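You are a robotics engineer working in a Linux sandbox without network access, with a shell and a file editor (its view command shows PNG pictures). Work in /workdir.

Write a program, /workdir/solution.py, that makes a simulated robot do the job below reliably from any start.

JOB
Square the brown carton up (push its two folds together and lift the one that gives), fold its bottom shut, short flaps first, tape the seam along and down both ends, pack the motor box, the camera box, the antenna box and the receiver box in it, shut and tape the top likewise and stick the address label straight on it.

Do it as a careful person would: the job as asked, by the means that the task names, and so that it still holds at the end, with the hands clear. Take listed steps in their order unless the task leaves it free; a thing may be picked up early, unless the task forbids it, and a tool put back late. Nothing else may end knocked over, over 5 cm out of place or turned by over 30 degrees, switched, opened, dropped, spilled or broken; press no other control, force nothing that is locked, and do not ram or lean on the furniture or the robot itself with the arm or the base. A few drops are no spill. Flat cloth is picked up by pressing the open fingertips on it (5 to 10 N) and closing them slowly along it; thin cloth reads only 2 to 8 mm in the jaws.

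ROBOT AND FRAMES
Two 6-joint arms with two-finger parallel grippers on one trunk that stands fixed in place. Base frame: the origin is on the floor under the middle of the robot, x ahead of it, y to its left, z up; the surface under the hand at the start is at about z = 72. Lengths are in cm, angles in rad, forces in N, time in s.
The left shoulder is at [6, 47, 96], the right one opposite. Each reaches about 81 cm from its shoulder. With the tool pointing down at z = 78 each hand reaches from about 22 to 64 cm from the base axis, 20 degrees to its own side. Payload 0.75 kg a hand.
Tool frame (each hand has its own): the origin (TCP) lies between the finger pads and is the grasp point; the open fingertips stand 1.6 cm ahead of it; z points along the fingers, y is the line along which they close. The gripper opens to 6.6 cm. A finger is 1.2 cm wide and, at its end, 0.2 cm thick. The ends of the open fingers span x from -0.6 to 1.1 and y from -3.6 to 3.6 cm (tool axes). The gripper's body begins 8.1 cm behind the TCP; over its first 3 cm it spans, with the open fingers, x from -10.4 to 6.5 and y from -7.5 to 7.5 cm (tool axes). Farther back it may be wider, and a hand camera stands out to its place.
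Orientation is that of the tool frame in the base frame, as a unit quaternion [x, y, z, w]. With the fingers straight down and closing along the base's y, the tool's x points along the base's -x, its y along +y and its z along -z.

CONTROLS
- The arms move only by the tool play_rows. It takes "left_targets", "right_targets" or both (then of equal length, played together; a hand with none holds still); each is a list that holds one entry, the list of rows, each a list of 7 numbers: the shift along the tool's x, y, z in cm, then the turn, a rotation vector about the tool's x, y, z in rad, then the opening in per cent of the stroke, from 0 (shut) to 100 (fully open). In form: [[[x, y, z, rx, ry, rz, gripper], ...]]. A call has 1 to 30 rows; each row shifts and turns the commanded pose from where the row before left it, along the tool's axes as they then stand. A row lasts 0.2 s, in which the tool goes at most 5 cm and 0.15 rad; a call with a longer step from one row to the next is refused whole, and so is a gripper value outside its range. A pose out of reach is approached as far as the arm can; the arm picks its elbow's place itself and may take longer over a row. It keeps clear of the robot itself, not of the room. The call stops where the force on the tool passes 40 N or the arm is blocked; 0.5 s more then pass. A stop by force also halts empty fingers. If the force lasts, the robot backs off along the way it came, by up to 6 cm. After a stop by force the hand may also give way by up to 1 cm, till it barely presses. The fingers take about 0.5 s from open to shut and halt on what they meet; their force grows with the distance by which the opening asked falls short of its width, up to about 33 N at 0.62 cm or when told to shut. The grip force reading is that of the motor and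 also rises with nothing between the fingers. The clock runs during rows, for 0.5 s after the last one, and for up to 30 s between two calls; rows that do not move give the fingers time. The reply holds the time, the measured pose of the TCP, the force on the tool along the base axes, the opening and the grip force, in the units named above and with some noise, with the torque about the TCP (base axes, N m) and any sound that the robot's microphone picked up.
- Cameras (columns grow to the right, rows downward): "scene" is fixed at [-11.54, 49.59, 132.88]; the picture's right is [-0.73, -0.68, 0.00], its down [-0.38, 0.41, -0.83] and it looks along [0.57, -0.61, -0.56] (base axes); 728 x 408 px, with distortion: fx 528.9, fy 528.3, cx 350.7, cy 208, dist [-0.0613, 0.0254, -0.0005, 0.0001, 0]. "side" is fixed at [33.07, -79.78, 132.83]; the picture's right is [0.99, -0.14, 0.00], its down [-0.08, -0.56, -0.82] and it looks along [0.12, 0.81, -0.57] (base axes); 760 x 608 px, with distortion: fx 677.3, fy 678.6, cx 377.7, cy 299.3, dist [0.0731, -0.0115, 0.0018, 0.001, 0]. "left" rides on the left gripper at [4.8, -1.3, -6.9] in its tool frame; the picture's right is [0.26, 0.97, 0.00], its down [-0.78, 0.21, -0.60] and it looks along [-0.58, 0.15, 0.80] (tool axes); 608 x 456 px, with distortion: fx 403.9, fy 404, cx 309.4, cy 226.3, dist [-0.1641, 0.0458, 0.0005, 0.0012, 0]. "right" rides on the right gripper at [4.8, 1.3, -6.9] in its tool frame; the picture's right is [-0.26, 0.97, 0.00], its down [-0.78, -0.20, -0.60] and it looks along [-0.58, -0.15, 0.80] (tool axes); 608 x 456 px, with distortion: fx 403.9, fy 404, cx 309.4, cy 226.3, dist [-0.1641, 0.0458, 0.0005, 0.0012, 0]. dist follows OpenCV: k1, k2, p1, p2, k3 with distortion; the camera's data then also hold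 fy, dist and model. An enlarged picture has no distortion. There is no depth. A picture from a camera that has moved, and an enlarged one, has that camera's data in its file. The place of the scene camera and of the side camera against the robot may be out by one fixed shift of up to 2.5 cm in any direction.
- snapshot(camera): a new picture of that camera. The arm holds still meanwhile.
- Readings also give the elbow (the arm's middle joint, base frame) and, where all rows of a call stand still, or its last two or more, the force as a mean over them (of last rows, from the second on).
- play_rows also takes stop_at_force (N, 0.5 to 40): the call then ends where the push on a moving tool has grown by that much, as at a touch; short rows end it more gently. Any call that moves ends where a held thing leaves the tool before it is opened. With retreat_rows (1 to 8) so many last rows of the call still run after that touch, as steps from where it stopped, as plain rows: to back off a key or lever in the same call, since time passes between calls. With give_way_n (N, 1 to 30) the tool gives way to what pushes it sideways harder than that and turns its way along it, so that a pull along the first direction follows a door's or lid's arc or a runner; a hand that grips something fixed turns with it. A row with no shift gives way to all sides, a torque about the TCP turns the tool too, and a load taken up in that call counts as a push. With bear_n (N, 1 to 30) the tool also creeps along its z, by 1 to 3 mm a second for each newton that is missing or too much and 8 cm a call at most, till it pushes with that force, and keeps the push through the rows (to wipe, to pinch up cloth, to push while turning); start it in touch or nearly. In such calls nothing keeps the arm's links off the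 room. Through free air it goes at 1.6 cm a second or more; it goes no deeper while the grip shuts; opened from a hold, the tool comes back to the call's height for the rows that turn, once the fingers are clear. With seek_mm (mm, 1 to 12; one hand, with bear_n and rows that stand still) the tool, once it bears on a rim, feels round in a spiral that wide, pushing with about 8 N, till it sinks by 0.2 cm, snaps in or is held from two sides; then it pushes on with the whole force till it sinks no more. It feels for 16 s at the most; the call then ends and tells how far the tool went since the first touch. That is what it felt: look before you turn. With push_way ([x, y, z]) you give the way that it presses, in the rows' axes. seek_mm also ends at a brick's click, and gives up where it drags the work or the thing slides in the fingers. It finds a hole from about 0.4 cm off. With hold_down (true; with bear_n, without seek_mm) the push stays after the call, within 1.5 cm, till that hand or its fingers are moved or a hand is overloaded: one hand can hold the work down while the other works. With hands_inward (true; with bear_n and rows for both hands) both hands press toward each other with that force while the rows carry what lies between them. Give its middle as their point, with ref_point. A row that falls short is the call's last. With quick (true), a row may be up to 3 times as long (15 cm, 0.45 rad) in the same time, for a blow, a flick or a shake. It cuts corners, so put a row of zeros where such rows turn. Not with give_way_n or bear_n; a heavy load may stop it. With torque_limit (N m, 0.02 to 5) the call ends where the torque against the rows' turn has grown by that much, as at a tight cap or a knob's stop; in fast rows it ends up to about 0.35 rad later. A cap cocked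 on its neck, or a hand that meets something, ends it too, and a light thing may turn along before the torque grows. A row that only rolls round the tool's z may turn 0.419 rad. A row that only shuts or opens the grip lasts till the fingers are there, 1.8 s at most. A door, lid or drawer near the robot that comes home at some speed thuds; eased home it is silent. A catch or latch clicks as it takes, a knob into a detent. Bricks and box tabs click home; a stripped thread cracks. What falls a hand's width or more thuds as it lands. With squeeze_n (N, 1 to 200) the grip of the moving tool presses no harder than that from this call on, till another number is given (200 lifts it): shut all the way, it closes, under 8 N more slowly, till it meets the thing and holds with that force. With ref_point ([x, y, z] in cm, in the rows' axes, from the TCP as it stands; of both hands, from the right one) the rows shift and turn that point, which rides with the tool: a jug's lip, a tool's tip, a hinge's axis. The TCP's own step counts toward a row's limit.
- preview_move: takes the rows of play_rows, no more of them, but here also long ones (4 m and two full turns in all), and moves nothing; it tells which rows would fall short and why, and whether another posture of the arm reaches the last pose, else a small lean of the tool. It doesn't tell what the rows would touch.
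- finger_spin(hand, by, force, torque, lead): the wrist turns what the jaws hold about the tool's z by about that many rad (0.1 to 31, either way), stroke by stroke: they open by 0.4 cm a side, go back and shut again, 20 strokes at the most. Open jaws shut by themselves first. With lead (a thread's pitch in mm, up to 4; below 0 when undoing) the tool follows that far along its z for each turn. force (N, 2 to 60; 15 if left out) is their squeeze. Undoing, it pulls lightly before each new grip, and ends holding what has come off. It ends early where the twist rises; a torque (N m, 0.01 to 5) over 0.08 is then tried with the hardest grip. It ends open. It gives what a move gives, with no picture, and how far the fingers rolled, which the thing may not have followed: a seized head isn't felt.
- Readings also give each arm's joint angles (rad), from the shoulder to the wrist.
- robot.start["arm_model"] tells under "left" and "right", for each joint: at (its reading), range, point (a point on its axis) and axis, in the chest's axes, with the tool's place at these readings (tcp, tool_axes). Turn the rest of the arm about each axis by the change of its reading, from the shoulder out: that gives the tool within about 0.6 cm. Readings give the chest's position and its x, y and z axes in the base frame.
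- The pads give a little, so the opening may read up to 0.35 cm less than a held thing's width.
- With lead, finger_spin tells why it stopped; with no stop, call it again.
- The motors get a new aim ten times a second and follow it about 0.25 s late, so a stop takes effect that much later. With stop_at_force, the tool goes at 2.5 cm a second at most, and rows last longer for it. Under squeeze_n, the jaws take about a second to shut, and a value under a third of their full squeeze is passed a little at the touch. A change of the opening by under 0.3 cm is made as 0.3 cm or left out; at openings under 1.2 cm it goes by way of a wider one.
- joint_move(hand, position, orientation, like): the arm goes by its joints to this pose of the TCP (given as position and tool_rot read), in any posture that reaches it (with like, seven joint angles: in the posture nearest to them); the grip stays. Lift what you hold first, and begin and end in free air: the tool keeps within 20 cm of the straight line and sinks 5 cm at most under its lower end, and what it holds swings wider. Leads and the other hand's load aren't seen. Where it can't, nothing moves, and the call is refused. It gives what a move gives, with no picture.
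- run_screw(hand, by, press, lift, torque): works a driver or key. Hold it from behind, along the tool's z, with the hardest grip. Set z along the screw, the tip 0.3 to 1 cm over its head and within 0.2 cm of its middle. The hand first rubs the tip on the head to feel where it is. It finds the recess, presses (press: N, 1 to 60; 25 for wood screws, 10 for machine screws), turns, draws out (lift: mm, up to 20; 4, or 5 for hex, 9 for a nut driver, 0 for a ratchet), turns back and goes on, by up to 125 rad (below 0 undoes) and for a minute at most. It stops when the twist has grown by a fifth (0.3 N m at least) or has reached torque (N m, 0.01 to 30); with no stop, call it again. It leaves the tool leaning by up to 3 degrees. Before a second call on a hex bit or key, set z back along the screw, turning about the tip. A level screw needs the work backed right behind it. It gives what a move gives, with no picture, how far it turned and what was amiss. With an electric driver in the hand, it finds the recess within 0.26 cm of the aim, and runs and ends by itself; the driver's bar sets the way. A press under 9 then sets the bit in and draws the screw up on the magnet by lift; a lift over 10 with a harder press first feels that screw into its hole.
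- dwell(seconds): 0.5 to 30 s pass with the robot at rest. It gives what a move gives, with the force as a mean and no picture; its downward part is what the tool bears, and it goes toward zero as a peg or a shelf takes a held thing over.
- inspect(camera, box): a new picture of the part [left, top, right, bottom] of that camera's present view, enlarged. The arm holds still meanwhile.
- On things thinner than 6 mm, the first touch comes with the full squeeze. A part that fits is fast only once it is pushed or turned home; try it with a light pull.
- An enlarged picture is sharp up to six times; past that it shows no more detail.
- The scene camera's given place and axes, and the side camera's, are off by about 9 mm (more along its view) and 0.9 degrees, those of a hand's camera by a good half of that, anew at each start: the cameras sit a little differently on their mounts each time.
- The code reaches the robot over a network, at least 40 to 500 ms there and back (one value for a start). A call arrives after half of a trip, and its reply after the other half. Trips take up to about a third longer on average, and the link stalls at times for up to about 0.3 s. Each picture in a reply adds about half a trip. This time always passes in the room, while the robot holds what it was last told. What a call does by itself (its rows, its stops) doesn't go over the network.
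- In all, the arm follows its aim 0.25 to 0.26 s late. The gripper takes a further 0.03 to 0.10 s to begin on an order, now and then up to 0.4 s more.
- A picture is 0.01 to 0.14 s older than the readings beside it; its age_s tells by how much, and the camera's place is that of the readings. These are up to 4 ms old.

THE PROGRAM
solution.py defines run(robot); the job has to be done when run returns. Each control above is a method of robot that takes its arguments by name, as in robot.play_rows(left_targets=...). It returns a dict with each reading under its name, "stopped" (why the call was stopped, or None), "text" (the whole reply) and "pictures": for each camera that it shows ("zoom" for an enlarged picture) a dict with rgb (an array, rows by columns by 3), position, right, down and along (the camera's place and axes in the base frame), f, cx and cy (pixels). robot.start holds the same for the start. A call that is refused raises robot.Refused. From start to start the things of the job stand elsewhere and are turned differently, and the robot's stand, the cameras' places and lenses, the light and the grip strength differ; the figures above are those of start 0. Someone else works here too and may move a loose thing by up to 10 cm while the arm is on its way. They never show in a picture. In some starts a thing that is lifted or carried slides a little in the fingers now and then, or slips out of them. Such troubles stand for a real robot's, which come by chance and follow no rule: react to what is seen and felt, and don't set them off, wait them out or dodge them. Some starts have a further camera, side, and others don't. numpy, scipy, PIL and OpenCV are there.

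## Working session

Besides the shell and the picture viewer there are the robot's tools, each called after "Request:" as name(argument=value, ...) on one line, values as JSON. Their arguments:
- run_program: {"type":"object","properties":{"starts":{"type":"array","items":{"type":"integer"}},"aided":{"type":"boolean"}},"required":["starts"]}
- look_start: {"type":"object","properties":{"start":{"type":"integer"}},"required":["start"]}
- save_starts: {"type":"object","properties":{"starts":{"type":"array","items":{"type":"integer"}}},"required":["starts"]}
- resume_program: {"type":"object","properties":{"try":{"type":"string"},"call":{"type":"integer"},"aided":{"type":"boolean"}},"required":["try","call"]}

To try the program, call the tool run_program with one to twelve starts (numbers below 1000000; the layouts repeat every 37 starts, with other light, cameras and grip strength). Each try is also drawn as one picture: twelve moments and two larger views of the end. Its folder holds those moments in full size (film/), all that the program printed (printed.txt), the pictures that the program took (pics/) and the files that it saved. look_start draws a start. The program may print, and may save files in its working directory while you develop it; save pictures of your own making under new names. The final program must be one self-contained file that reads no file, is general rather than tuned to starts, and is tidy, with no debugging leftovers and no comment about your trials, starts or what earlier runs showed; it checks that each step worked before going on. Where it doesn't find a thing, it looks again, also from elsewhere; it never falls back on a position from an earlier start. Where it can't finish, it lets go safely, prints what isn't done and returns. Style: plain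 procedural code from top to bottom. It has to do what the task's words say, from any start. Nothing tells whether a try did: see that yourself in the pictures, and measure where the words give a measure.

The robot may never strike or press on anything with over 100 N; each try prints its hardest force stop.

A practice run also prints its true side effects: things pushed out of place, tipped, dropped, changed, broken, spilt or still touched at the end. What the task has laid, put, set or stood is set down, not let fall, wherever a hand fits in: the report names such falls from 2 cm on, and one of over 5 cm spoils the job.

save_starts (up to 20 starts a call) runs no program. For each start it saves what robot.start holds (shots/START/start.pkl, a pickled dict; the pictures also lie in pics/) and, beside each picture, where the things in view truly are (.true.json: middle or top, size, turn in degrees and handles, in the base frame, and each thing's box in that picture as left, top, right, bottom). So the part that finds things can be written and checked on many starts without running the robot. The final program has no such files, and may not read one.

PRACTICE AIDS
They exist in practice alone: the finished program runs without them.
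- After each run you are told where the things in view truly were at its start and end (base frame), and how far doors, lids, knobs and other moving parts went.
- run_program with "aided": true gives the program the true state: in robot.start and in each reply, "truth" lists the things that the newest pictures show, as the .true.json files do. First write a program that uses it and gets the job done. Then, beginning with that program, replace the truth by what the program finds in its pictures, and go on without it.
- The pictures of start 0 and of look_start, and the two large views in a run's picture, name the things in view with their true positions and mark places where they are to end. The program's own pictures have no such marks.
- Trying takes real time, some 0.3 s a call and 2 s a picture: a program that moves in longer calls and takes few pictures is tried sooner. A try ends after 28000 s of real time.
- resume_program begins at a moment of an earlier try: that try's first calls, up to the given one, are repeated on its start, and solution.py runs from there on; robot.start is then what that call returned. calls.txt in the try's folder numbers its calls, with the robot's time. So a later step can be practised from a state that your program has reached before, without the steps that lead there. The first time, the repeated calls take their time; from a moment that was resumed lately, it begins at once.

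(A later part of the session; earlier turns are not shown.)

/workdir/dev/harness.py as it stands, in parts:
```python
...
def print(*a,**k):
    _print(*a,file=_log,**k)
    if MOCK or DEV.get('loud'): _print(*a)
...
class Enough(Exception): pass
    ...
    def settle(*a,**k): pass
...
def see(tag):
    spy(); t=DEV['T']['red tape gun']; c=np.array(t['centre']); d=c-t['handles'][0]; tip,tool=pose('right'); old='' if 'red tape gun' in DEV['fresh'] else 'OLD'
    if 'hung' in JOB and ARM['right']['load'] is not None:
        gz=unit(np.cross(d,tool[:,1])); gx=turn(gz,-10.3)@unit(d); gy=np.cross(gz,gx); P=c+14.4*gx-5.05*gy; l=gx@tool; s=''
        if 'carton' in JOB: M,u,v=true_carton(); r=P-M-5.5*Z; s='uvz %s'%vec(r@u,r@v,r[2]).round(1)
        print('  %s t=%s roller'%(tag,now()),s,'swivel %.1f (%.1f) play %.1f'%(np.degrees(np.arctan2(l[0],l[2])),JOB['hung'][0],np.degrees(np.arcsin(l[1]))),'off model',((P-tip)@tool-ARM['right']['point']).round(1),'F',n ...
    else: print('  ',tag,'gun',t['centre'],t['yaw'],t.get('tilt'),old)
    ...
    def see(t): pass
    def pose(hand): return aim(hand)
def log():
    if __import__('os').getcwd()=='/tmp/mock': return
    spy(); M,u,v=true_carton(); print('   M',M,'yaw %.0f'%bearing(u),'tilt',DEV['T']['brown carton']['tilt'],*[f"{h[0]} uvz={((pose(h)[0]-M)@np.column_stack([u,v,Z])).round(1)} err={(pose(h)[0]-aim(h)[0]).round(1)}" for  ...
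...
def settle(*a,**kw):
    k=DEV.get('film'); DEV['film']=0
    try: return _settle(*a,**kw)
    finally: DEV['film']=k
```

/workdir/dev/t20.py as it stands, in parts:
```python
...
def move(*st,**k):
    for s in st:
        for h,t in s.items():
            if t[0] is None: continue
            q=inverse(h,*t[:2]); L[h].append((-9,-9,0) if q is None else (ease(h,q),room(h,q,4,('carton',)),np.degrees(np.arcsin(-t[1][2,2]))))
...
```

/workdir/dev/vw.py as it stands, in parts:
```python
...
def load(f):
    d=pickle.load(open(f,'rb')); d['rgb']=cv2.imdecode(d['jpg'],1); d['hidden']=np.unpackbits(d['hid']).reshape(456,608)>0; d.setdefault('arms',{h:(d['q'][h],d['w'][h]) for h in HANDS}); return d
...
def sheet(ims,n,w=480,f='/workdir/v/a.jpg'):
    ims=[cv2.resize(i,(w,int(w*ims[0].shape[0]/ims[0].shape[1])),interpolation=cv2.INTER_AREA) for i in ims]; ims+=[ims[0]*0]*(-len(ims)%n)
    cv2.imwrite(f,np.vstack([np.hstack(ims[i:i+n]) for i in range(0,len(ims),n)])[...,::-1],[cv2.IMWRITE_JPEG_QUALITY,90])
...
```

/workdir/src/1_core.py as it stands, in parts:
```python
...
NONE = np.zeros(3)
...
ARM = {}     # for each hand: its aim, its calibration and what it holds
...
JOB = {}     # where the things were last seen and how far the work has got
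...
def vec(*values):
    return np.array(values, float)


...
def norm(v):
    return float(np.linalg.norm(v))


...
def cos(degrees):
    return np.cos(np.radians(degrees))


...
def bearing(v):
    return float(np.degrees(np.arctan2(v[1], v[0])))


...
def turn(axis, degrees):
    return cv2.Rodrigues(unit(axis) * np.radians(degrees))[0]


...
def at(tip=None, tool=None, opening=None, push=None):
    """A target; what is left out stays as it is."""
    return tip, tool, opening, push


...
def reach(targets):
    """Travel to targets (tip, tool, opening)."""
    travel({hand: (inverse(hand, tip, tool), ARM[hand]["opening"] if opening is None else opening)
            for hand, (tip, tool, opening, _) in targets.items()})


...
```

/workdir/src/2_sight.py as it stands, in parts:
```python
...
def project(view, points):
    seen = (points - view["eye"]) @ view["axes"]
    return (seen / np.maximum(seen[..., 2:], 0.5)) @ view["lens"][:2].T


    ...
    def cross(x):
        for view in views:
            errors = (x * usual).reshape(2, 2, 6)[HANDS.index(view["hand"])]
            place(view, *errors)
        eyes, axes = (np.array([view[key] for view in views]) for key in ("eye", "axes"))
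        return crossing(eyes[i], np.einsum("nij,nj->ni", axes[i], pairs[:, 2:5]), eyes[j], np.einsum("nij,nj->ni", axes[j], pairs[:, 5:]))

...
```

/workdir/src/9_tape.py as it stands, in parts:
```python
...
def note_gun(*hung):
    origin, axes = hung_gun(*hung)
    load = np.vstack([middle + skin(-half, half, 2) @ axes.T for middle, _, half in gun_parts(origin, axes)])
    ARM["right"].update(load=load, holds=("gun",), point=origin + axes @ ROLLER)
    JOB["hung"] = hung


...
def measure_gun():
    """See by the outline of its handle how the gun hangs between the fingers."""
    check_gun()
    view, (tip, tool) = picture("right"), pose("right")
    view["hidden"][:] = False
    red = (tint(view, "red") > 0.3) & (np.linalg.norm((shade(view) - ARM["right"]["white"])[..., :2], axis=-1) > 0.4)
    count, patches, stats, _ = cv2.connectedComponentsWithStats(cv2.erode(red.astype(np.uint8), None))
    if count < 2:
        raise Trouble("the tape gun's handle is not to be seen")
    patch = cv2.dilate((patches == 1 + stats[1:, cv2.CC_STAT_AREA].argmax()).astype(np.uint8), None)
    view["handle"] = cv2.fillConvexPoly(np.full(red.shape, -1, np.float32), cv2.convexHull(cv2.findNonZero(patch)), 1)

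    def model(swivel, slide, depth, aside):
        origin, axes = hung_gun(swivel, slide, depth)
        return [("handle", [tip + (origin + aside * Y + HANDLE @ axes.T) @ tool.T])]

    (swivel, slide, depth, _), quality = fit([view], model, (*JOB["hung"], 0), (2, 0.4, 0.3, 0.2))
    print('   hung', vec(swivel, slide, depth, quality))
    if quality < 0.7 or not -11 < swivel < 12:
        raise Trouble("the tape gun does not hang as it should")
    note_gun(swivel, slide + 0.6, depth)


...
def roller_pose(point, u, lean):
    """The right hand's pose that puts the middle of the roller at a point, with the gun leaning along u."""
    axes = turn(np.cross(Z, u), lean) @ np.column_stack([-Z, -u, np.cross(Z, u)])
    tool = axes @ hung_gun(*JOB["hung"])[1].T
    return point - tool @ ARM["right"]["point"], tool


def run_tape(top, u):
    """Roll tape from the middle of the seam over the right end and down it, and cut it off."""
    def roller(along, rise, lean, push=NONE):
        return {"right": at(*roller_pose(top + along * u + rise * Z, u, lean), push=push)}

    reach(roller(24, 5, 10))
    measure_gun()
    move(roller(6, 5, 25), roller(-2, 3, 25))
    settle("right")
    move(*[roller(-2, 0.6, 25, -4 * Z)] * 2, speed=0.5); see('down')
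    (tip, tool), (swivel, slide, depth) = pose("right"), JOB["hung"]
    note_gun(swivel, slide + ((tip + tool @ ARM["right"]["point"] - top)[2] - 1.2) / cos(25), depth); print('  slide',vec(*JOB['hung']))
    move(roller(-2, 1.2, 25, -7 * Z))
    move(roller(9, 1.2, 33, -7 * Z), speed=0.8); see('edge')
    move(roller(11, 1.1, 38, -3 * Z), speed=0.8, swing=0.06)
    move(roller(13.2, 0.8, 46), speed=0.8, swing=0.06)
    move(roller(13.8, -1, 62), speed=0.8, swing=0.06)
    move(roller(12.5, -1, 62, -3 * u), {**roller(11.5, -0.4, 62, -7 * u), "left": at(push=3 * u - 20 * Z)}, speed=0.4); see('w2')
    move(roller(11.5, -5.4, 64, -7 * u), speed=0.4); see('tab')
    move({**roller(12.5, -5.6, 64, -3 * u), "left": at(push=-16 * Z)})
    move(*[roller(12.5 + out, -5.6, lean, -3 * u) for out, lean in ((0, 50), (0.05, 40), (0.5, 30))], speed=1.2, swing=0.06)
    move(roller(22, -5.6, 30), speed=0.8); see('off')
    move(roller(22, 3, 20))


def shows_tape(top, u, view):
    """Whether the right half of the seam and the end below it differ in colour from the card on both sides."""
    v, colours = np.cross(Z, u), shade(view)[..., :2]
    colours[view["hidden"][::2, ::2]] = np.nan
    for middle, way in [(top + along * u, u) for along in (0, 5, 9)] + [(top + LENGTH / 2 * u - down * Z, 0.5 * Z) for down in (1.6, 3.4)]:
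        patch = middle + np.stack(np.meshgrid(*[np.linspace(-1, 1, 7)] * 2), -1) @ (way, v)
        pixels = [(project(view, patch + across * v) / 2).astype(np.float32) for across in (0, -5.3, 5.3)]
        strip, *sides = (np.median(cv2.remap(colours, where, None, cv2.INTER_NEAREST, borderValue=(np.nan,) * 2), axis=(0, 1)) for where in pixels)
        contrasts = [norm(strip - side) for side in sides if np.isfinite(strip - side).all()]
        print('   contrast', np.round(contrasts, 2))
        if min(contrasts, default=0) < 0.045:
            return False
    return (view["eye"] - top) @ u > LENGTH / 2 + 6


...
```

```bash
cd /workdir && cat runs/115_start6/log.txt | cut -c1-190 | head -70
```

```text
     385.4 carton  x 38.3 y -10.7 yaw -90.8 N50 R95 F50 L95 err [ 0.2 -0.1  0.1] yaw 0.2 q=0.93 cpu 0.9
     397.2 gun err [ 0.3 -0. ] yaw 1.1 q=0.85 cpu 0.2 (old)
     399.4 gun err [ 0.5 -0. ] yaw 0.8 q=0.85 cpu 0.2 
   hung [-0.13  0.06  1.12  0.92]
      425.1 heard: rip
  down t=425.1 roller uvz [-1.4  1.2  0.7] swivel -1.1 (-0.1) play -0.2 off model [-0.5 -0.2 -0.3] F [11.  7. 10.] w 2.17 grip 24.5 
  slide [-0.13 -0.14  1.12]
      430.5 heard: rip, rip, rip
  edge t=430.5 roller uvz [8.3 1.2 0.7] swivel -0.5 (-0.1) play 4.6 off model [-0.3  1.7  0.7] F [11.  4.  7.] w 2.24 grip 25.1 
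      432.4 heard: rip
  w2 t=439.1 roller uvz [12.7  1.5 -2.6] swivel -1.1 (-0.1) play -6.7 off model [-0.4 -2.9 -0.1] F [ 11. -13.  -5.] w 2.3 grip 25.3 
  tab t=442.9 roller uvz [12.7  1.9 -7.4] swivel -0.9 (-0.1) play -6.8 off model [-0.3 -2.9 -0. ] F [  1. -10.   1.] w 2.31 grip 24.9 
      450.3 heard: snap
  off t=450.3 roller uvz [24.3  1.2 -7.1] swivel -0.9 (-0.1) play -6.2 off model [-0.4 -2.7  0.2] F [-10.   2.  -8.] w 2.29 grip 25.0 
   contrast [0.66 0.63]
   contrast [0.63 0.61]
   contrast [0.59 0.58]
   contrast [0.01 0.  ]
   contrast [0.53 0.5 ]
   contrast [0.47 0.45]
   contrast [0.43 0.42]
   contrast [0.   0.01]
   contrast [0.1  0.11]
   contrast [0.18 0.16]
   contrast [0.22 0.22]
   contrast [0.17 0.19]
   contrast [0.14 0.1 ]
   contrast [0.1  0.11]
   contrast [0.18 0.16]
   contrast [0.22 0.22]
   contrast [0.17 0.19]
   contrast [0.14 0.1 ]
TROUBLE 476.9 call 255 tape_half:1740 > locate:986 the tape is not to be seen
   at t=476.9 l p=[ 36.2  39.5 106.4] p-aim=[-0.29  0.29  0.26] lag=[ 16  17  -8 -14  -1  23] F=[ 5. -0.  2.] w=6.6
   at t=476.9 r p=[ 16.2  -4.5 119.1] p-aim=[0.12 0.04 0.25] lag=[ -6   2  -1  19   5 -11] F=[  1. -14. -11.] w=6.58
tape half: the tape is not to be seen
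     488.1 carton  x 38.3 y -10.8 yaw -90.8 N90 R95 F90 L95 err [ 0.1 -0.2  0.1] yaw 0.2 q=0.92 cpu 0.6
     497.3 gun err [0.2 0. ] yaw 0.9 q=0.85 cpu 0.3 (old)
     499.8 gun err [ 0.4 -0. ] yaw 0.7 q=0.84 cpu 0.2 
   hung [0.08 0.39 0.95 0.91]
      527.8 heard: rip
  down t=527.8 roller uvz [-1.1  0.2  0.7] swivel -0.7 (0.1) play 0.3 off model [-0.5  0.  -0.7] F [14. 10.  8.] w 2.17 grip 24.7 
  slide [ 0.08 -0.34  0.95]
      533.2 heard: rip, rip, rip
  edge t=533.2 roller uvz [8.4 0.2 0.6] swivel -0.6 (0.1) play 4.2 off model [-0.5  1.6  0.7] F [11.  3.  6.] w 2.24 grip 24.9 
      535.0 heard: rip
      541.7 heard: rip
  w2 t=541.7 roller uvz [12.5  0.3 -2.5] swivel -0.5 (0.1) play -6.3 off model [-0.4 -2.7  0. ] F [  7. -13.  -8.] w 2.3 grip 24.7 
      545.5 heard: rip
  tab t=545.5 roller uvz [12.5  1.  -7.5] swivel -1.2 (0.1) play -6.5 off model [-0.6 -2.8  0. ] F [  0. -12.   2.] w 2.31 grip 24.6 
      552.8 heard: snap
  off t=552.8 roller uvz [23.9 -0.  -7.2] swivel -0.5 (0.1) play -5.8 off model [-0.4 -2.5  0.2] F [-9.  2. -8.] w 2.29 grip 24.9 
   contrast [0.66 0.64]
   contrast [0.63 0.61]
   contrast [0.6  0.58]
   contrast [0.28 0.28]
   contrast [0.26 0.26]
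   carton [30.8, -10.6, 84.6] -91.0 90 Bb=90.6 Fb=90.8 Lb=100.4 Rb=96
CHECKPOINT tape_half2 call 309 t=571.3 real=206
     575.8 carton  x 38.5 y -10.9 yaw -271.0 N90 R95 F90 L95 err [ 0.1 -0.2  0.1] yaw 0.0 q=0.91 cpu 0.7
   tw eased plan 192.6 true-plan -7.6 hands-aim -1.8 span 1.9 mid err [ 0.7 -0.3 -0.2] mid [ 40.2 -10.3  87.5] true [ 39.5 -26.   84.6]
     609.6 carton  x 38.2 y -10.7 yaw -175.3 N90 R95 F90 L95 err [0.2 0.1 0.1] yaw -0.3 q=0.93 cpu 0.6
   tw eased plan 192.6 true-plan 0.4 hands-aim 0.5 span -0.0 mid err [ 0.2 -0.   0.5] mid [ 39.7 -10.   88.2] true [ 42.9 -25.2  84.6]
     644.0 carton  x 39.9 y -10.0 yaw -166.8 N90 R95 F84 L95 err [0.5 0.3 0.1] yaw 0.2 q=0.92 cpu 0.9
   tw eased plan 90.0 true-plan -4.0 hands-aim -0.1 span 0.8 mid err [ 0.1  0.1 -0. ] mid [39.1 -9.9 87.6] true [ 55.2 -11.4  84.6]
     670.3 carton  x 40.2 y -9.9 yaw -94.2 N90 R95 F90 L95 err [0.2 0.5 0.1] yaw -0.2 q=0.94 cpu 0.9
     687.8 gun err [0.2 0.2] yaw 1.1 q=0.77 cpu 0.3 (old)
     690.5 gun err [ 0.5 -0. ] yaw 0.3 q=0.82 cpu 0.3 
   hung [-2.62  0.41  0.45  0.92]
      717.5 heard: rip
```

```bash
cd /workdir && cat runs/115_start6/log.txt | cut -c1-190 | tail -n +71 | grep -v '^   at t' | awk '/contrast/{printf "%s ", $0; next}{print}' | sed 's/   contrast//g'
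```

```text
  down t=717.5 roller uvz [-1.5 -0.3  0.7] swivel -2.4 (-2.6) play 0.0 off model [-0.1 -0.1 -0.6] F [17. 12.  7.] w 2.17 grip 24.6 
  slide [-2.62 -0.21  0.45]
      723.0 heard: rip, rip, rip
  edge t=723.0 roller uvz [ 8.6 -0.3  0.7] swivel -2.0 (-2.6) play 2.6 off model [0.  0.8 0.6] F [10.  3.  6.] w 2.18 grip 24.6 
      724.9 heard: rip
      729.6 heard: snap
      730.6 heard: thud
      730.6 STOP stopped in row 1 (right hand): the held thing left the tool; the commanded pose is now the measured one
TROUBLE 730.6 call 391 tape_half:1737 > run_tape:1708 > move:414 > play:2194 > play:376 stopped in row 1 (right hand): the held thing left the tool; the commanded pose is now the measured on
tape half: stopped in row 1 (right hand): the held thing left the tool; the commanded pose is now the measured one
     739.5 carton  x 39.9 y -10.1 yaw -95.6 N90 R95 F90 L95 err [-0.1  0.   0.1] yaw -0.6 q=0.92 cpu 1.0
     751.2 find_gun gun NOT FOUND q=0.00
     756.0 gun err [-0.  0.] yaw 0.7 q=0.85 cpu 0.3 (old)
     765.5 gun err [-1.5  0.9] yaw -28.2 q=0.13 cpu 0.2 
TROUBLE 774.0 call 414 tape_half:1736 > take_gun:1635 > check_gun:1670 the right hand does not hold the tape gun
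tape half: the right hand does not hold the tape gun
     785.0 carton  x 40.0 y -10.0 yaw -95.3 N90 R95 F90 L95 err [0.  0.2 0.1] yaw -1.3 q=0.92 cpu 0.9
     795.7 find_gun gun NOT FOUND q=0.36
     800.6 gun err [ 0.2 -0. ] yaw 1.0 q=0.81 cpu 0.3 (old)
     803.4 gun err [0.3 0.3] yaw 0.4 q=0.90 cpu 0.2 
   hung [8.44 0.75 1.24 0.9 ]
  down t=832.2 roller uvz [-0.7 -0.3  0.9] swivel 8.2 (8.4) play -1.2 off model [-0.5 -0.7 -1.1] F [16. 13.  6.] w 2.18 grip 21.4 
  slide [8.44 0.07 1.24]
      833.4 heard: rip
      837.6 heard: rip, snap, rip
  edge t=837.6 roller uvz [10.8  0.2  0.6] swivel 8.1 (8.4) play -0.5 off model [-0.4 -0.3  0.1] F [11.  3.  3.] w 2.18 grip 21.0 
  w2 t=846.5 roller uvz [ 9.7 -0.3  1.6] swivel 8.0 (8.4) play -1.0 off model [-0.4 -0.5 -0.1] F [ 5. -3. -8.] w 2.18 grip 20.6 
      850.3 heard: rip
  tab t=850.3 roller uvz [8.1 0.7 0.8] swivel 8.7 (8.4) play 6.6 off model [0.  2.5 0. ] F [ 0. -2.  8.] w 2.29 grip 23.9 
      851.5 heard: rip
      854.5 heard: rip, rip
      857.5 heard: rip, snap
  off t=857.5 roller uvz [23.9 -0.3 -5.4] swivel 7.9 (8.4) play -6.0 off model [-0.4 -2.6 -0.2] F [-1.  1. -4.] w 2.27 grip 24.3 
 [0.65 0.65]  [0.62 0.61]  [0.58 0.57]  [0. 0.]  [0.52 0.52]  [0.47 0.47]  [0.43 0.43]  [0.   0.01]  [0.13 0.16]  [0.15 0.14]  [0.22 0.23]  [0.19 0.18]  [0.01 0.21]  [0.13 0.16]  [0.15 0.14]  [0.22 0.23]  [0.19 0.18]  [0.01 0.21] TROUBLE 885.5 call 474 tape_half:1740 > locate:986 the tape is not to be seen
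tape half: the tape is not to be seen
     897.1 carton  x 40.3 y -10.1 yaw -94.2 N90 R95 F90 L95 err [0.1 0.3 0.1] yaw 0.8 q=0.92 cpu 0.7
     907.7 gun err [0.1 0.1] yaw 0.3 q=0.76 cpu 0.2 (old)
     911.1 gun err [0.4 0. ] yaw 0.1 q=0.82 cpu 0.3 
   hung [0.68 0.68 1.05 0.91]
  down t=937.1 roller uvz [-1.   0.1  0.7] swivel 0.2 (0.7) play -0.0 off model [-0.5 -0.1 -1. ] F [17. 12.  6.] w 2.17 grip 24.4 
  slide [ 0.68 -0.27  1.05]
      938.3 heard: rip
      942.6 heard: rip, rip, rip
  edge t=942.6 roller uvz [9.7 0.7 0.7] swivel 0.1 (0.7) play 0.7 off model [-0.5  0.1  0.6] F [10.  3.  6.] w 2.17 grip 25.0 
  w2 t=951.2 roller uvz [9.2 0.6 1.6] swivel -0.0 (0.7) play -0.4 off model [-0.4 -0.4  0.3] F [ 8. -4. -6.] w 2.18 grip 24.3 
      955.0 heard: rip
  tab t=955.0 roller uvz [7.5 1.1 0.9] swivel 0.7 (0.7) play 7.1 off model [-0.2  2.6  0.5] F [ 1. -1.  8.] w 2.27 grip 25.2 
      959.3 heard: rip
      962.8 heard: rip, snap
  off t=962.8 roller uvz [23.6  0.6 -5.9] swivel 0.1 (0.7) play -6.2 off model [-0.5 -2.7  0.2] F [-8.  0. -8.] w 2.29 grip 24.9 
 [0.64 0.65]  [0.62 0.61]  [0.58 0.57]  [0. 0.]  [0.52 0.52]  [0.47 0.47]  [0.44 0.43]  [0.   0.01]  [0.12 0.15]  [0.15 0.14]  [0.22 0.22]  [0.2  0.21]  [0.08 0.03]  [0.12 0.15]  [0.15 0.14]  [0.22 0.22]  [0.2  0.21]  [0.08 0.03] TROUBLE 990.0 call 533 tape_half:1740 > locate:986 the tape is not to be seen
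tape half: the tape is not to be seen
   carton [48.0, -11.1, 84.6] 85.0 90 Bb=91 Fb=90.8 Lb=99.2 Rb=102.1
Stopped, because the tape is not to be seen. Not done: taping the bottom, packing the boxes, shutting the top, taping the top, sticking the label on.
CHECKPOINT end call 537 t=995.5 real=638
```

```bash
cd /workdir && ls runs/115_start6/pics | grep -v json | grep -i scene | tr '\n' ' '; ls runs/115_start6/pics | grep -i side | head -3; ls dev; ls v | head -40
```

```text
266_scene.png 269_scene.png 274_scene.png 276_scene.png 280_scene.png 295_scene.png 327_scene.png 330_scene.png 335_scene.png 337_scene.png 341_scene.png 360_scene.png 378_scene.png 394_scene.png 428_scene.png 431_scene.png 436_scene.png 460_scene.png 493_scene.png 496_scene.png 501_scene.png 503_scene.png 507_scene.png 521_scene.png 553_scene.png 556_scene.png 561_scene.png 563_scene.png 567_scene.png 581_scene.png b
ba.py
ba2.py
ba3.py
base.py
bench.py
camfit.py
design.py
e1.py
e10.py
e11.py
e12.py
e13.py
e14.py
e15.py
e16.py
e17.py
e18.py
e19.py
e2.py
e20.py
e21.py
e22.py
e23.py
e24.py
e25.py
e26.py
e27.py
e28.py
e29.py
e3.py
e30.py
e31.py
e32.py
e33.py
e34.py
e35.py
e36.py
e37.py
e4.py
e5.py
e6.py
e7.py
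e8.py
e9.py
geo.py
guns.pkl
gv.py
harness.py
hf.py
kp.py
lay.py
ld.py
lg
lib0.py
lib1.py
m0.py
m1.py
m2.py
m3.py
m4.py
m5.py
m6.py
m7.py
m8.py
mk
mock.py
mont.py
ov.py
plot.py
r
sc.py
sv.py
t1.py
t10.py
t11.py
t12.py
t13.py
t14.py
t15.py
t16.py
t17.py
t18.py
t19.py
t2.py
t20.py
t21.py
t22.py
t23.py
t24.py
t3.py
t4.py
t5.py
t6.py
t7.py
t8.py
t9.py
top.py
tv.py
views.py
vw.py
a.jpg
m_scene0.jpg
m_scene1.jpg
m_side0.jpg
m_side1.jpg
```

```bash
cd /workdir && python3 - <<'E'
import cv2,numpy as np
ims=[]
for n in (269,274,276,330,335,337,431,436,501):
    im=cv2.imread(f'runs/115_start6/pics/{n}_scene.png')[90:250,330:560]; im=(255*(im/255.)**0.7).astype('u1'); im=cv2.resize(im,None,fx=2.3,fy=2.3,interpolation=cv2.INTER_CUBIC); cv2.putText(im,str(n),(4,20),0,0.7,(0,255,255),2); ims.append(im)
cv2.imwrite('v/a.jpg',np.vstack([np.hstack(ims[i:i+3]) for i in (0,3,6)]))
E
cat dev/gv.py | head -20
```

```text
#!/usr/bin/env python3
"gv.py RUN.. : views of the hanging gun"
from vw import *
ims=[]
for r in sys.argv[1:]:
  for run in glob.glob('/workdir/runs/'+r+'*'):
    k=0
    for f in sorted(glob.glob(run+'/view_*.pkl')):
        d=pickle.load(open(f,'rb'))
        if d['ARM']['right'].get('holds')==('gun',) and d['hand']=='right' and k<int(os.environ.get('N',3)):
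            k+=1; v=load(f); ARM.update(v['ARM']); im=v['rgb'].copy(); tip,tool=forward('right',v['q']['right']+ARM['right']['offset'])
            t=v['truth']['red tape gun']
            o,ax=hung_gun(-11,0)
            for c,sh in gun_layers(tip+tool@o,tool@ax):
                for p in sh: outline(im,v,p)
            cv2.putText(im,'%s %d w%.2f'%(run[-9:],v['n'],v['w']['right']),(4,22),0,0.8,(255,255,0),2); ims.append(im)
            print(run[-9:],v['n'],'centre',((np.array(t['centre'])-tip)@tool).round(1),'handle',((np.array(t['handles'][0])-tip)@tool).round(1),'red tape gun' in v['fresh'])
sheet(ims,4,400)
```

View /workdir/v/a.jpg

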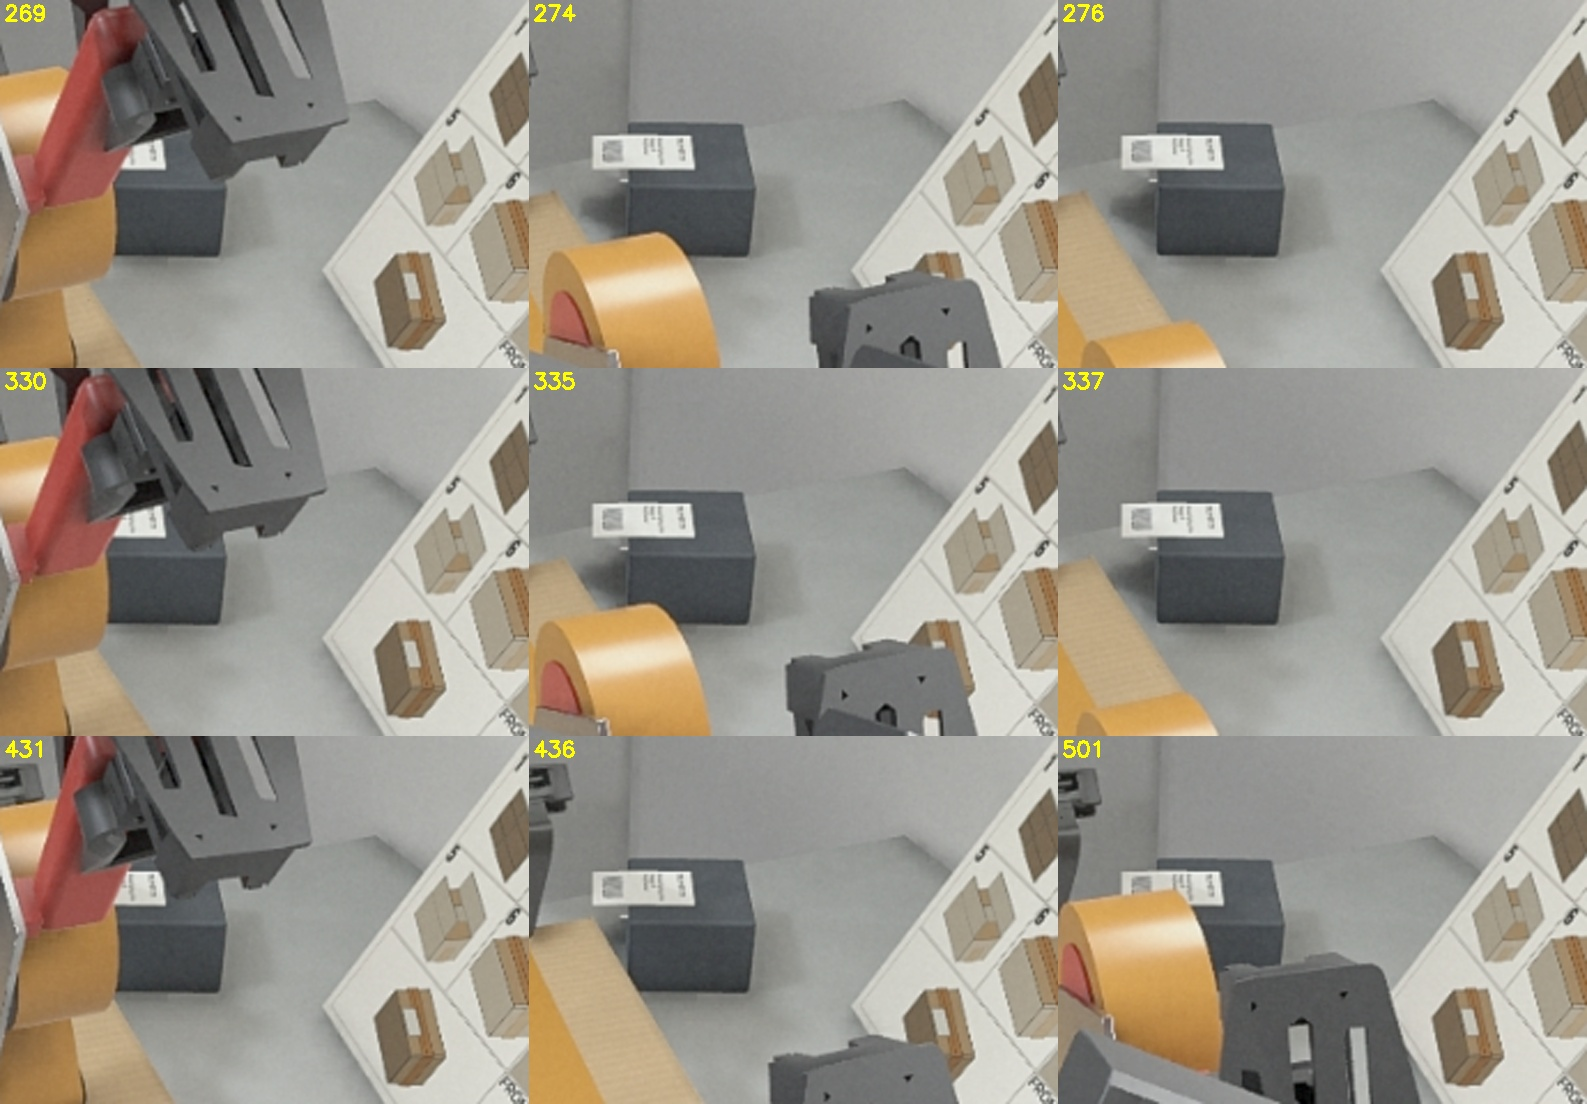

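```bash
cd /workdir/dev && python3 - <<'E'
from vw import *
fs=sorted(glob.glob('/workdir/runs/115_start6/view_*.pkl'))+sorted(glob.glob('/workdir/runs/105_start0/view_*.pkl')); ims=[]
for f in fs:
    d=pickle.load(open(f,'rb'))
    if d['hand']!='right' or d['ARM']['right'].get('holds') or 'red tape gun' not in d['fresh']: continue
    t=d['truth']['red tape gun']; c=np.array(t['centre']); ax=turn(Z,t['yaw']); p=c+ax@vec(12,-3,2.4)
    if norm(d['eye']-p)>42 or c[2]>76: continue
    v=load(f); px=project(v,p)
    if not(60<px[0]<550 and 60<px[1]<400) or v['hidden'][int(px[1]),int(px[0])]: continue
    g=np.stack(np.meshgrid(np.linspace(2,19,510),np.linspace(6,-9,450),[2.9]),-1)[:,:,0]
    w=project(v,c+g@ax.T).astype('f4'); im=cv2.remap(v['rgb'],w,None,cv2.INTER_CUBIC); im=(255*(im/255.)**0.7).astype('u1')
    for x,y in((14.4,-5.05),(15.4,-1.6)): cv2.circle(im,(int((x-2)*30),int((6-y)*30)),3,(0,255,0),-1)
    cv2.putText(im,'%s'%((v['eye']-c)@ax).round(),(4,22),0,0.7,(255,255,0),2); ims.append(im)
print(len(ims)); sheet(ims[::max(1,len(ims)//6)][:6],3,510)
E
```

```text
1
```

View /workdir/v/a.jpg

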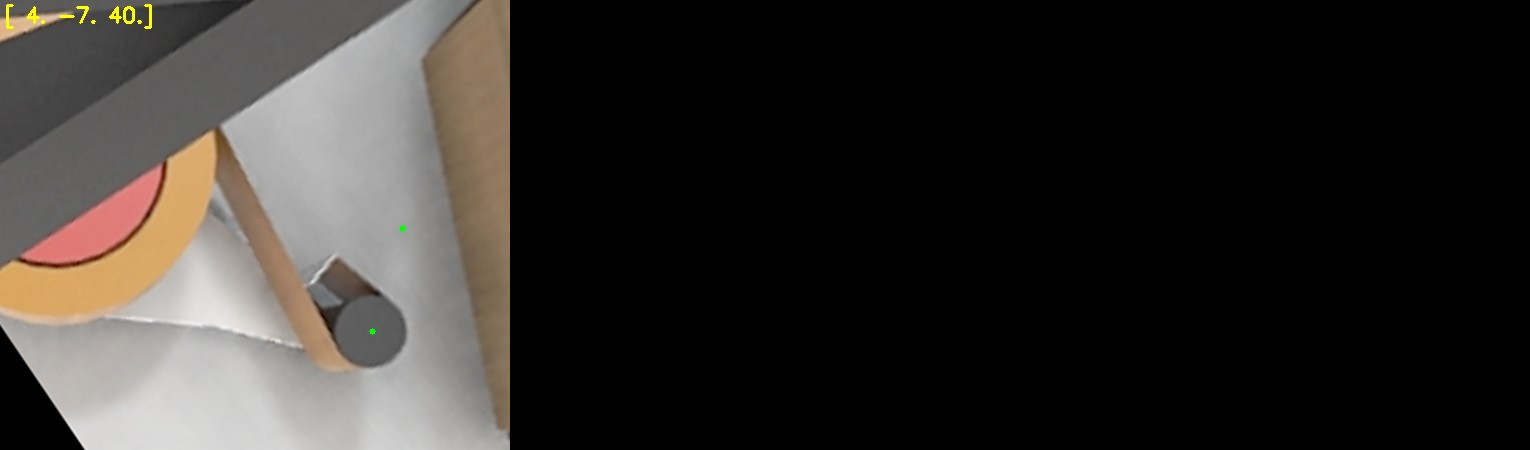

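```bash
cd /workdir && python3 - <<'E'
import glob,re
for f in sorted(glob.glob('runs/*/log.txt')+glob.glob('runs/*/printed.txt'),key=lambda f:int(f.split('/')[1].split('_')[0])):
    if int(f.split('/')[1].split('_')[0])<96: continue
    cur=None;out=[]
    for l in open(f):
        m=re.match(r'\s+(\w+) t=[\d.]+ roller uvz \[(.*?)\] swivel (\S+) .*play (\S+) .* F \[(.*?)\]',l)
        if m:
            if m[1]=='down': cur=[]; out.append(cur)
            if cur is not None and m[1] not in('off',): cur.append('%s(%s p%.0f)'%(m[1][0],','.join(m[2].split()),float(m[4])))
        elif cur is not None and 'heard' in l: cur.append(''.join(w[0] for w in l.split('heard:')[1].replace(',',' ').split()))
        elif cur is not None and 'contrast' in l and sum(x.startswith('c=') for x in cur)<5:
            cur.append('c=%.1f'%min([float(x) for x in re.findall(r'[\d.]+',l)] or [9]))
    for c in out: print(f.split('/')[1],' '.join(x for x in c if not x.startswith('c=')),[x[2:] for x in c if x.startswith('c=')][3:])
E
```

```text
110_start4 d(-1.1,0.4,0.9 p0) rrr e(8.7,0.8,1. p2) r c(13.4,0.5,-2.2 p-1) r r t(12.5,0.7,-7.7 p-7) s ['0.3']
110_start4 d(-1.5,0.6,0.7 p0) r rrr e(8.2,0.6,0.8 p3) r c(13.3,0.1,-3. p-1) r t(12.2,0.2,-8.2 p-7) s ['0.5']
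110_start4 d(-1.2,0.9,0.7 p-0) r rrr e(9.1,0.8,0.7 p1) c(13.4,0.4,-2.8 p-1) t(12.2,0.2,-8.3 p-7) s ['0.0', '0.5']
110_start4 d(-1.6,0.6,0.7 p0) r rrr e(8.8,0.7,0.7 p1) r c(13.1,-0.1,-3. p-1) r sr t(12.2,-0.,-8.5 p-7) s ['0.3']
110_start6 d(-0.7,-0.2,0.7 p-0) r rrr e(9.5,0.1,0.6 p1) c(13.8,0.2,-1.9 p-0) r t(12.7,0.6,-7.4 p-7) s r ['0.3']
110_start6 d(-1.5,-0.2,0.7 p-1) rrr e(8.2,-0.4,0.8 p4) r c(13.4,-0.2,-2.6 p-0) sr t(12.3,0.3,-7.6 p-6) s ['0.0', '0.5']
110_start6 d(-1.,-0.6,0.7 p-0) r rrr e(8.4,-0.4,0.7 p3) r c(13.4,-0.3,-2.6 p-0) r t(12.1,0.2,-7.8 p-6) s r ['0.0', '0.5']
110_start6 d(-1.5,-0.4,0.7 p0) rrr e(8.8,-0.2,0.6 p2) r c(13.6,-0.4,-2.4 p-1) t(12.2,0.2,-7.5 p-6) s ['0.0', '0.5']
110_start6 d(-0.6,-0.1,0.7 p-0) r rrr e(9.7,0.1,0.6 p1) c(13.8,0.2,-2.4 p-0) t(12.3,0.5,-7.4 p-6) s ['0.0', '0.5']
110_start8 d(-1.7,0.7,0.7 p-0) rrr e(9.,0.8,0.7 p2) r c(13.3,0.8,-1.9 p0) r r t(12.6,1.4,-7.3 p-6) s r ['0.4']
110_start8 d(-1.9,0.3,0.7 p-0) r rrr e(8.8,0.1,0.7 p2) r c(13.4,-0.5,-2. p0) t(12.1,0.3,-7.1 p-6) s ['0.0', '0.5']
110_start8 d(-1.2,1.4,0.7 p-1) r e(9.5,1.1,0.7 p1) c(13.7,0.9,-1.9 p-0) r t(12.2,1.3,-6.8 p-6) s r ['0.3']
110_start8 d(-1.7,1.1,0.7 p0) rrr e(8.7,1.,0.7 p2) r c(12.9,1.,-1.9 p-0) r t(12.2,1.7,-7.4 p-6) s r ['0.0', '0.5']
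110_start8 d(-1.8,0.1,0.7 p0) rrr e(9.3,-0.1,0.7 p1) c(13.5,0.7,-1.6 p1) t(12.5,1.,-7.3 p-6) s r ['0.0', '0.5']
110_start8 d(-2.1,-0.,0.7 p-0) rrr e(8.7,0.4,0.6 p1) r c(13.,1.,-1.5 p0) t(12.3,1.7,-7.2 p-6) s ['0.0', '0.5']
111_start6 d(-1.1,0.6,0.7 p-0) rrr e(9.3,0.6,0.7 p2) c(14.,0.7,-1.4 p-0) w(12.6,0.9,-1.6 p-3) r w(12.7,0.8,-2.1 p-6) w(12.6,1.1,-0.9 p-7) t(12.6,1.4,-2.3 p-7) r t(12.6,1.5,-3.9 p-7) t(12.6,1.7,-5.2 p-7) t(12.6,1.6,-6.6 p-7) s ['0.3']
111_start6 d(-1.3,-0.,0.7 p-0) r rrr e(9.6,0.2,0.6 p1) c(13.3,-0.2,-1.2 p-0) w(12.3,-0.,-2. p-5) r w(12.2,0.1,-2. p-6) r w(9.9,-0.4,0.9 p-6) t(8.8,-0.1,0.7 p-4) r t(7.9,-0.1,1. p1) t(7.3,0.,0.8 p4) r t(6.7,0.2,0.8 p7) r rr rrs ['0.0', '0.5']
115_start6 d(-1.4,1.2,0.7 p-0) rrr e(8.3,1.2,0.7 p5) r w(12.7,1.5,-2.6 p-7) t(12.7,1.9,-7.4 p-7) s r ['0.0', '0.5']
115_start6 d(-1.1,0.2,0.7 p0) rrr e(8.4,0.2,0.6 p4) r r w(12.5,0.3,-2.5 p-6) r t(12.5,1.,-7.5 p-6) s r ['0.3', '0.3']
115_start6 d(-1.5,-0.3,0.7 p0) rrr e(8.6,-0.3,0.7 p3) r s t []
115_start6 d(-0.7,-0.3,0.9 p-1) r rsr e(10.8,0.2,0.6 p-0) w(9.7,-0.3,1.6 p-1) r t(8.1,0.7,0.8 p7) r rr rs ['0.0', '0.5']
115_start6 d(-1.,0.1,0.7 p-0) r rrr e(9.7,0.7,0.7 p1) w(9.2,0.6,1.6 p-0) r t(7.5,1.1,0.9 p7) r rs ['0.0', '0.5']
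```

```bash
cd /workdir && for f in runs/10[0-9]_*/log.txt runs/10[0-9]_*/printed.txt runs/11*/log.txt; do grep -h -e ' down t' -e ' tab t' $f | sed -E 's/.*(down|tab) t.*uvz \[ *(\S+) +(\S+) +(\S+) *\].*off model \[ *(\S+) +(\S+) +(\S+) *\].*/\1 v\3 o\5/' | tr '\n' ' ' | sed "s|^|$(echo $f | cut -d/ -f2) |; s/$/\n/; s/down/|/g; s/tab/>/g"; done; sed -n 1700,1712p runs/115_start6/solution.py | cut -c1-150
```

```text
105_start0   | t=653.8 roller uvz [-2.6  0.8  0.6] lean 25 in tool [-4.4 -3.9 20.4] model [-3.8 -3.4 19.7] swivel 3.7 F [12.  6. 16.] w 2.16 M [40.1 -9.6 84.6] -92    > t=669.1 roller uvz [12.3  1.2 -7.7] lean 61 in tool [-4.2 -5.8 20. ] model [-3.8 -3.4 20. ] swivel 11.3 F [ 2. -8.  2.] w 2.27 M [40.2 -9.6 84.6] -92    | t=862.9 roller uvz [-2.6  1.7  0.7] lean 25 in tool [-5.2 -4.  20. ] model [-3.1 -3.4 19.9] swivel 7.5 F [12.  7. 15.] w 2.16 M [ 40.7 -10.1  84.6] -95    > t=878.7 roller uvz [11.9  1.5 -7.3] lean 61 in tool [-4.3 -5.6 20. ] model [-3.1 -3.4 20. ] swivel 12.6 F [-0. -9.  1.] w 2.27 M [ 40.7 -10.1  84.6] -95    | t=1230.4 roller uvz [-2.8  1.8  0.6] lean 25 in tool [-4.1 -3.9 20.4] model [-2.4 -3.4 19.9] swivel 6.0 F [ 9.  7. 12.] w 2.16 M [38.2 -9.  77.2] -90    > t=1246.0 roller uvz [12.   1.9 -7.4] lean 61 in tool [-3.2 -5.6 20.1] model [-2.5 -3.4 20.2] swivel 10.2 F [-7. -7.  1.] w 2.27 M [38.2 -9.  77.2] -90    | t=1378.7 roller uvz [-3.   1.3  0.6] lean 25 in tool [-4.3 -4.1 20.7] model [-2.8 -3.4 19.9] swivel 5.1 F [5. 3. 8.] w 2.16 M [40.4 -9.9 77.2] -95    > t=1393.9 roller uvz [12.4  1.5 -7.6] lean 60 in tool [-3.4 -5.9 20.2] model [-2.9 -3.4 20.5] swivel 9.7 F [ -2. -10.   1.] w 2.27 M [40.5 -9.8 77.2] -96  
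105_start1   | t=519.1 roller uvz [-2.9  3.3  0.6] lean 25 in tool [-7.1 -2.9 20.6] model [-3.5 -3.4 19.8] swivel 11.9 F [10.  5. 14.] w 2.18 M [39.4 -9.5 84.6] -92    > t=535.2 roller uvz [12.1  3.7 -7.7] lean 60 in tool [-7.1 -5.6 20.8] model [-3.6 -3.4 20.2] swivel 18.0 F [  0. -10.   2.] w 2.28 M [39.4 -9.5 84.6] -92    | t=622.4 roller uvz [-1.8 13.8  2.3] lean 45 in tool [12.8 -0.8 18.7] model [20.1 -3.4  6.3] swivel 15.6 F [-0.  1.  2.] w 2.18 M [39.2 -9.4 84.6] -91  
105_start2   | t=412.3 roller uvz [-2.3  0.6  0.6] lean 25 in tool [-7.9 -3.1 19.8] model [-6.7 -3.4 19. ] swivel 5.6 F [13.  7. 17.] w 2.18 M [36.6 -9.9 84.6] -90    > t=429.1 roller uvz [12.2  1.  -7.1] lean 61 in tool [-7.3 -5.5 20.2] model [-6.8 -3.4 19.2] swivel 15.9 F [ 2. -7.  1.] w 2.26 M [36.6 -9.9 84.6] -90    | t=590.9 roller uvz [-2.7  2.   0.6] lean 24 in tool [-7.8 -3.1 19.7] model [-5.2 -3.4 19.4] swivel 10.0 F [ 8.  5. 14.] w 2.18 M [37.6 -9.9 84.6] -91    > t=607.6 roller uvz [11.7  1.6 -7.4] lean 61 in tool [-6.7 -5.4 20.4] model [-5.2 -3.4 19.6] swivel 16.7 F [ 1. -6.  1.] w 2.26 M [ 37.7 -10.   84.6] -91    | t=1022.4 roller uvz [-2.4 -2.1  0.7] lean 26 in tool [-8.4 -3.  19.4] model [-10.   -3.4  17.5] swivel -1.7 F [10.  6. 10.] w 2.18 M [36.9 -8.8 77.2] -86    > t=1039.5 roller uvz [11.9 -2.6 -7.1] lean 62 in tool [-6.9 -5.3 20.2] model [-10.1  -3.4  17.6] swivel 13.5 F [-11.  -5.   2.] w 2.26 M [36.9 -8.8 77.2] -86    | t=1133.3 roller uvz [-2.6 -0.4  0.7] lean 25 in tool [-6.4 -3.  20.6] model [-6.7 -3.4 18.9] swivel 1.9 F [11.  6. 10.] w 2.18 M [37.  -8.9 77.2] -86    > t=1150.1 roller uvz [12.  -0.8 -7.2] lean 61 in tool [-5.8 -5.5 20.8] model [-7.  -3.4 19.5] swivel 11.9 F [-11.  -5.   0.] w 2.26 M [37.  -8.9 77.2] -86  
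110_start4 | v0.4 o-0.7 > v0.7 o-0.5 | v0.6 o-1.1 > v0.2 o-1. | v0.9 o-0.5 > v0.2 o-0.1 | v0.6 o-0.7 > v-0. o-0.5 
110_start6 | v-0.2 o0.5 > v0.6 o0.3 | v-0.2 o-0.3 > v0.3 o-0.5 | v-0.6 o0.1 > v0.2 o-0.2 | v-0.4 o-0.1 > v0.2 o-0.4 | v-0.1 o-0.2 > v0.5 o-0.2 
110_start8 | v0.7 o-0.6 > v1.4 o-0.6 | v0.3 o-0.5 > v0.3 o-0.7 | v1.4 o-1.9 > v1.3 o-1.4 | v1.1 o-1.1 > v1.7 o-0.8 | v0.1 o-0.2 > v1. o-0.3 | v-0. o-0.5 > v1.7 o-0.6 
111_start6 | v0.6 o-0.5 > v1.4 o-0.3 > v1.5 o-0.3 > v1.7 o-0.4 > v1.6 o-0.2 | v-0. o-0.3 > v-0.1 o-0.4 > v-0.1 o-0.3 > v0. o-0.4 > v0.2 o-0.2 
115_start6 | v1.2 o-0.5 > v1.9 o-0.3 | v0.2 o-0.5 > v1. o-0.6 | v-0.3 o-0.1 | v-0.3 o-0.5 > v0.7 o0. | v0.1 o-0.5 > v1.1 o-0.2 
    move(*[roller(-2, 0.6, 25, -4 * Z)] * 2, speed=0.5); see('down')
    (tip, tool), (swivel, slide, depth) = pose("right"), JOB["hung"]
    note_gun(swivel, slide + ((tip + tool @ ARM["right"]["point"] - top)[2] - 1.2) / cos(25), depth); print('  slide',vec(*JOB['hung']))
    move(roller(-2, 1.2, 25, -7 * Z))
    move(roller(9, 1.2, 33, -7 * Z), speed=0.8); see('edge')
    move(roller(11, 1.1, 38, -3 * Z), speed=0.8, swing=0.06)
    move(roller(13.2, 0.8, 46), speed=0.8, swing=0.06)
    move(roller(13.8, -1, 62), speed=0.8, swing=0.06)
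    move(roller(12.5, -1, 62, -3 * u), {**roller(11.5, -0.4, 62, -7 * u), "left": at(push=3 * u - 20 * Z)}, speed=0.4); see('w2')
    move(roller(11.5, -5.4, 64, -7 * u), speed=0.4); see('tab')
    move({**roller(12.5, -5.6, 64, -3 * u), "left": at(push=-16 * Z)})
    move(*[roller(12.5 + out, -5.6, lean, -3 * u) for out, lean in ((0, 50), (0.05, 40), (0.5, 30))], speed=1.2, swing=0.06)
    move(roller(22, -5.6, 30), speed=0.8); see('off')
```

```bash
cd /workdir && python3 - <<'E'
p='src/9_tape.py'; s=open(p).read()
s=s.replace("note_gun(swivel, slide + 0.6, depth)","note_gun(swivel, slide + 0.6, depth - 0.5)")
a=s.index("def run_tape"); b=s.index("def shows_tape")
s=s[:a]+'''def run_tape(top, u):
    """Roll tape from the middle of the seam over the right end, down it and up again to press it on, and cut it off."""
    def roller(along, rise, lean, push=NONE, aside=0.0):
        return {"right": at(*roller_pose(top + along * u + aside * np.cross(Z, u) + rise * Z, u, lean), push=push)}

    def measured():
        tip, tool = pose("right")
        return (tip + tool @ ARM["right"]["point"] - top) @ turn(Z, bearing(u))

    reach(roller(24, 5, 10))
    measure_gun()
    move(roller(6, 5, 25), roller(-2, 3, 25))
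    settle("right")
    move(*[roller(-2, 0.6, 25, -4 * Z)] * 2, speed=0.5); see('down')
    swivel, slide, depth = JOB["hung"]
    note_gun(swivel, slide + (measured()[2] - 1.2) / cos(25), depth)
    move(roller(-2, 1.2, 25, -7 * Z))
    move(roller(9, 1.2, 33, -7 * Z), speed=0.8); see('edge')
    move(roller(11, 1.1, 38, -3 * Z), roller(13.2, 0.8, 46), roller(14, -2.8, 62), speed=0.8, swing=0.06)
    move(roller(12.5, -2.8, 62, -3 * u), {**roller(11.5, -2.8, 62, -7 * u, -0.4), "left": at(push=3 * u - 20 * Z)}, speed=0.4); see('w2')
    move(roller(11.5, -5, 62, -7 * u, -0.4), speed=0.4); see('tab')
    aside = np.clip(-0.4 - measured()[1], -1.5, 1.5)
    move(roller(11.5, -3, 62, -7 * u, aside), roller(11.5, 0.8, 62, -7 * u, aside), speed=0.4); see('up')
    move({**roller(14, 1.2, 62), "left": at(push=-16 * Z)}, roller(14, -5.6, 62), speed=0.8)
    move(*[roller(12.5 + out, -5.6, lean, -3 * u) for out, lean in ((0, 62), (0, 50), (0.05, 40), (0.5, 30))], speed=1.2, swing=0.06)
    move(roller(22, -5.6, 30), speed=0.8); see('off')
    move(roller(22, 3, 20))


'''+s[b:]
open(p,'w').write(s)
E
dev/r 110_start6/ck_tape_half1.pkl turn_over1; python3 dev/mock.py 6 110_start6/ck_tape_half1.pkl | tail -2
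cat > dev/tp <<'E'
#!/usr/bin/env python3
"tp RUN.. : one line for each pass of the tape gun"
import glob,re,sys
for r in sys.argv[1:]:
  for f in sorted(glob.glob('/workdir/runs/'+r+'*/log.txt')):
    cur=None;out=[]
    for l in open(f):
        m=re.match(r'\s+(\w+) t=[\d.]+ roller uvz \[(.*?)\] swivel (\S+) .*play (\S+) .* F \[(.*?)\]',l)
        if m:
            if m[1]=='down': cur=[]; out.append(cur)
            if cur is not None and m[1] not in('off',): cur.append('%s(%s p%.0f)'%(m[1][0],','.join(m[2].split()),float(m[4])))
        elif cur is not None and 'heard' in l: cur.append(''.join(w[0] for w in l.split('heard:')[1].replace(',',' ').split()))
        elif cur is not None and 'contrast' in l and sum(x.startswith('c=') for x in cur)<6:
            cur.append('c=%.1f'%min([float(x) for x in re.findall(r'[\d.]+',l)] or [9]))
    for c in out: print(f.split('/')[3],' '.join(x for x in c if not x.startswith('c=')),*[x[2:] for x in c if x.startswith('c=')])
E
chmod +x dev/tp
```

```text
09:56:26
END tape_half2 t 606.9 calls 286 real 4
MOCK OK 84 calls 606.9 s
```

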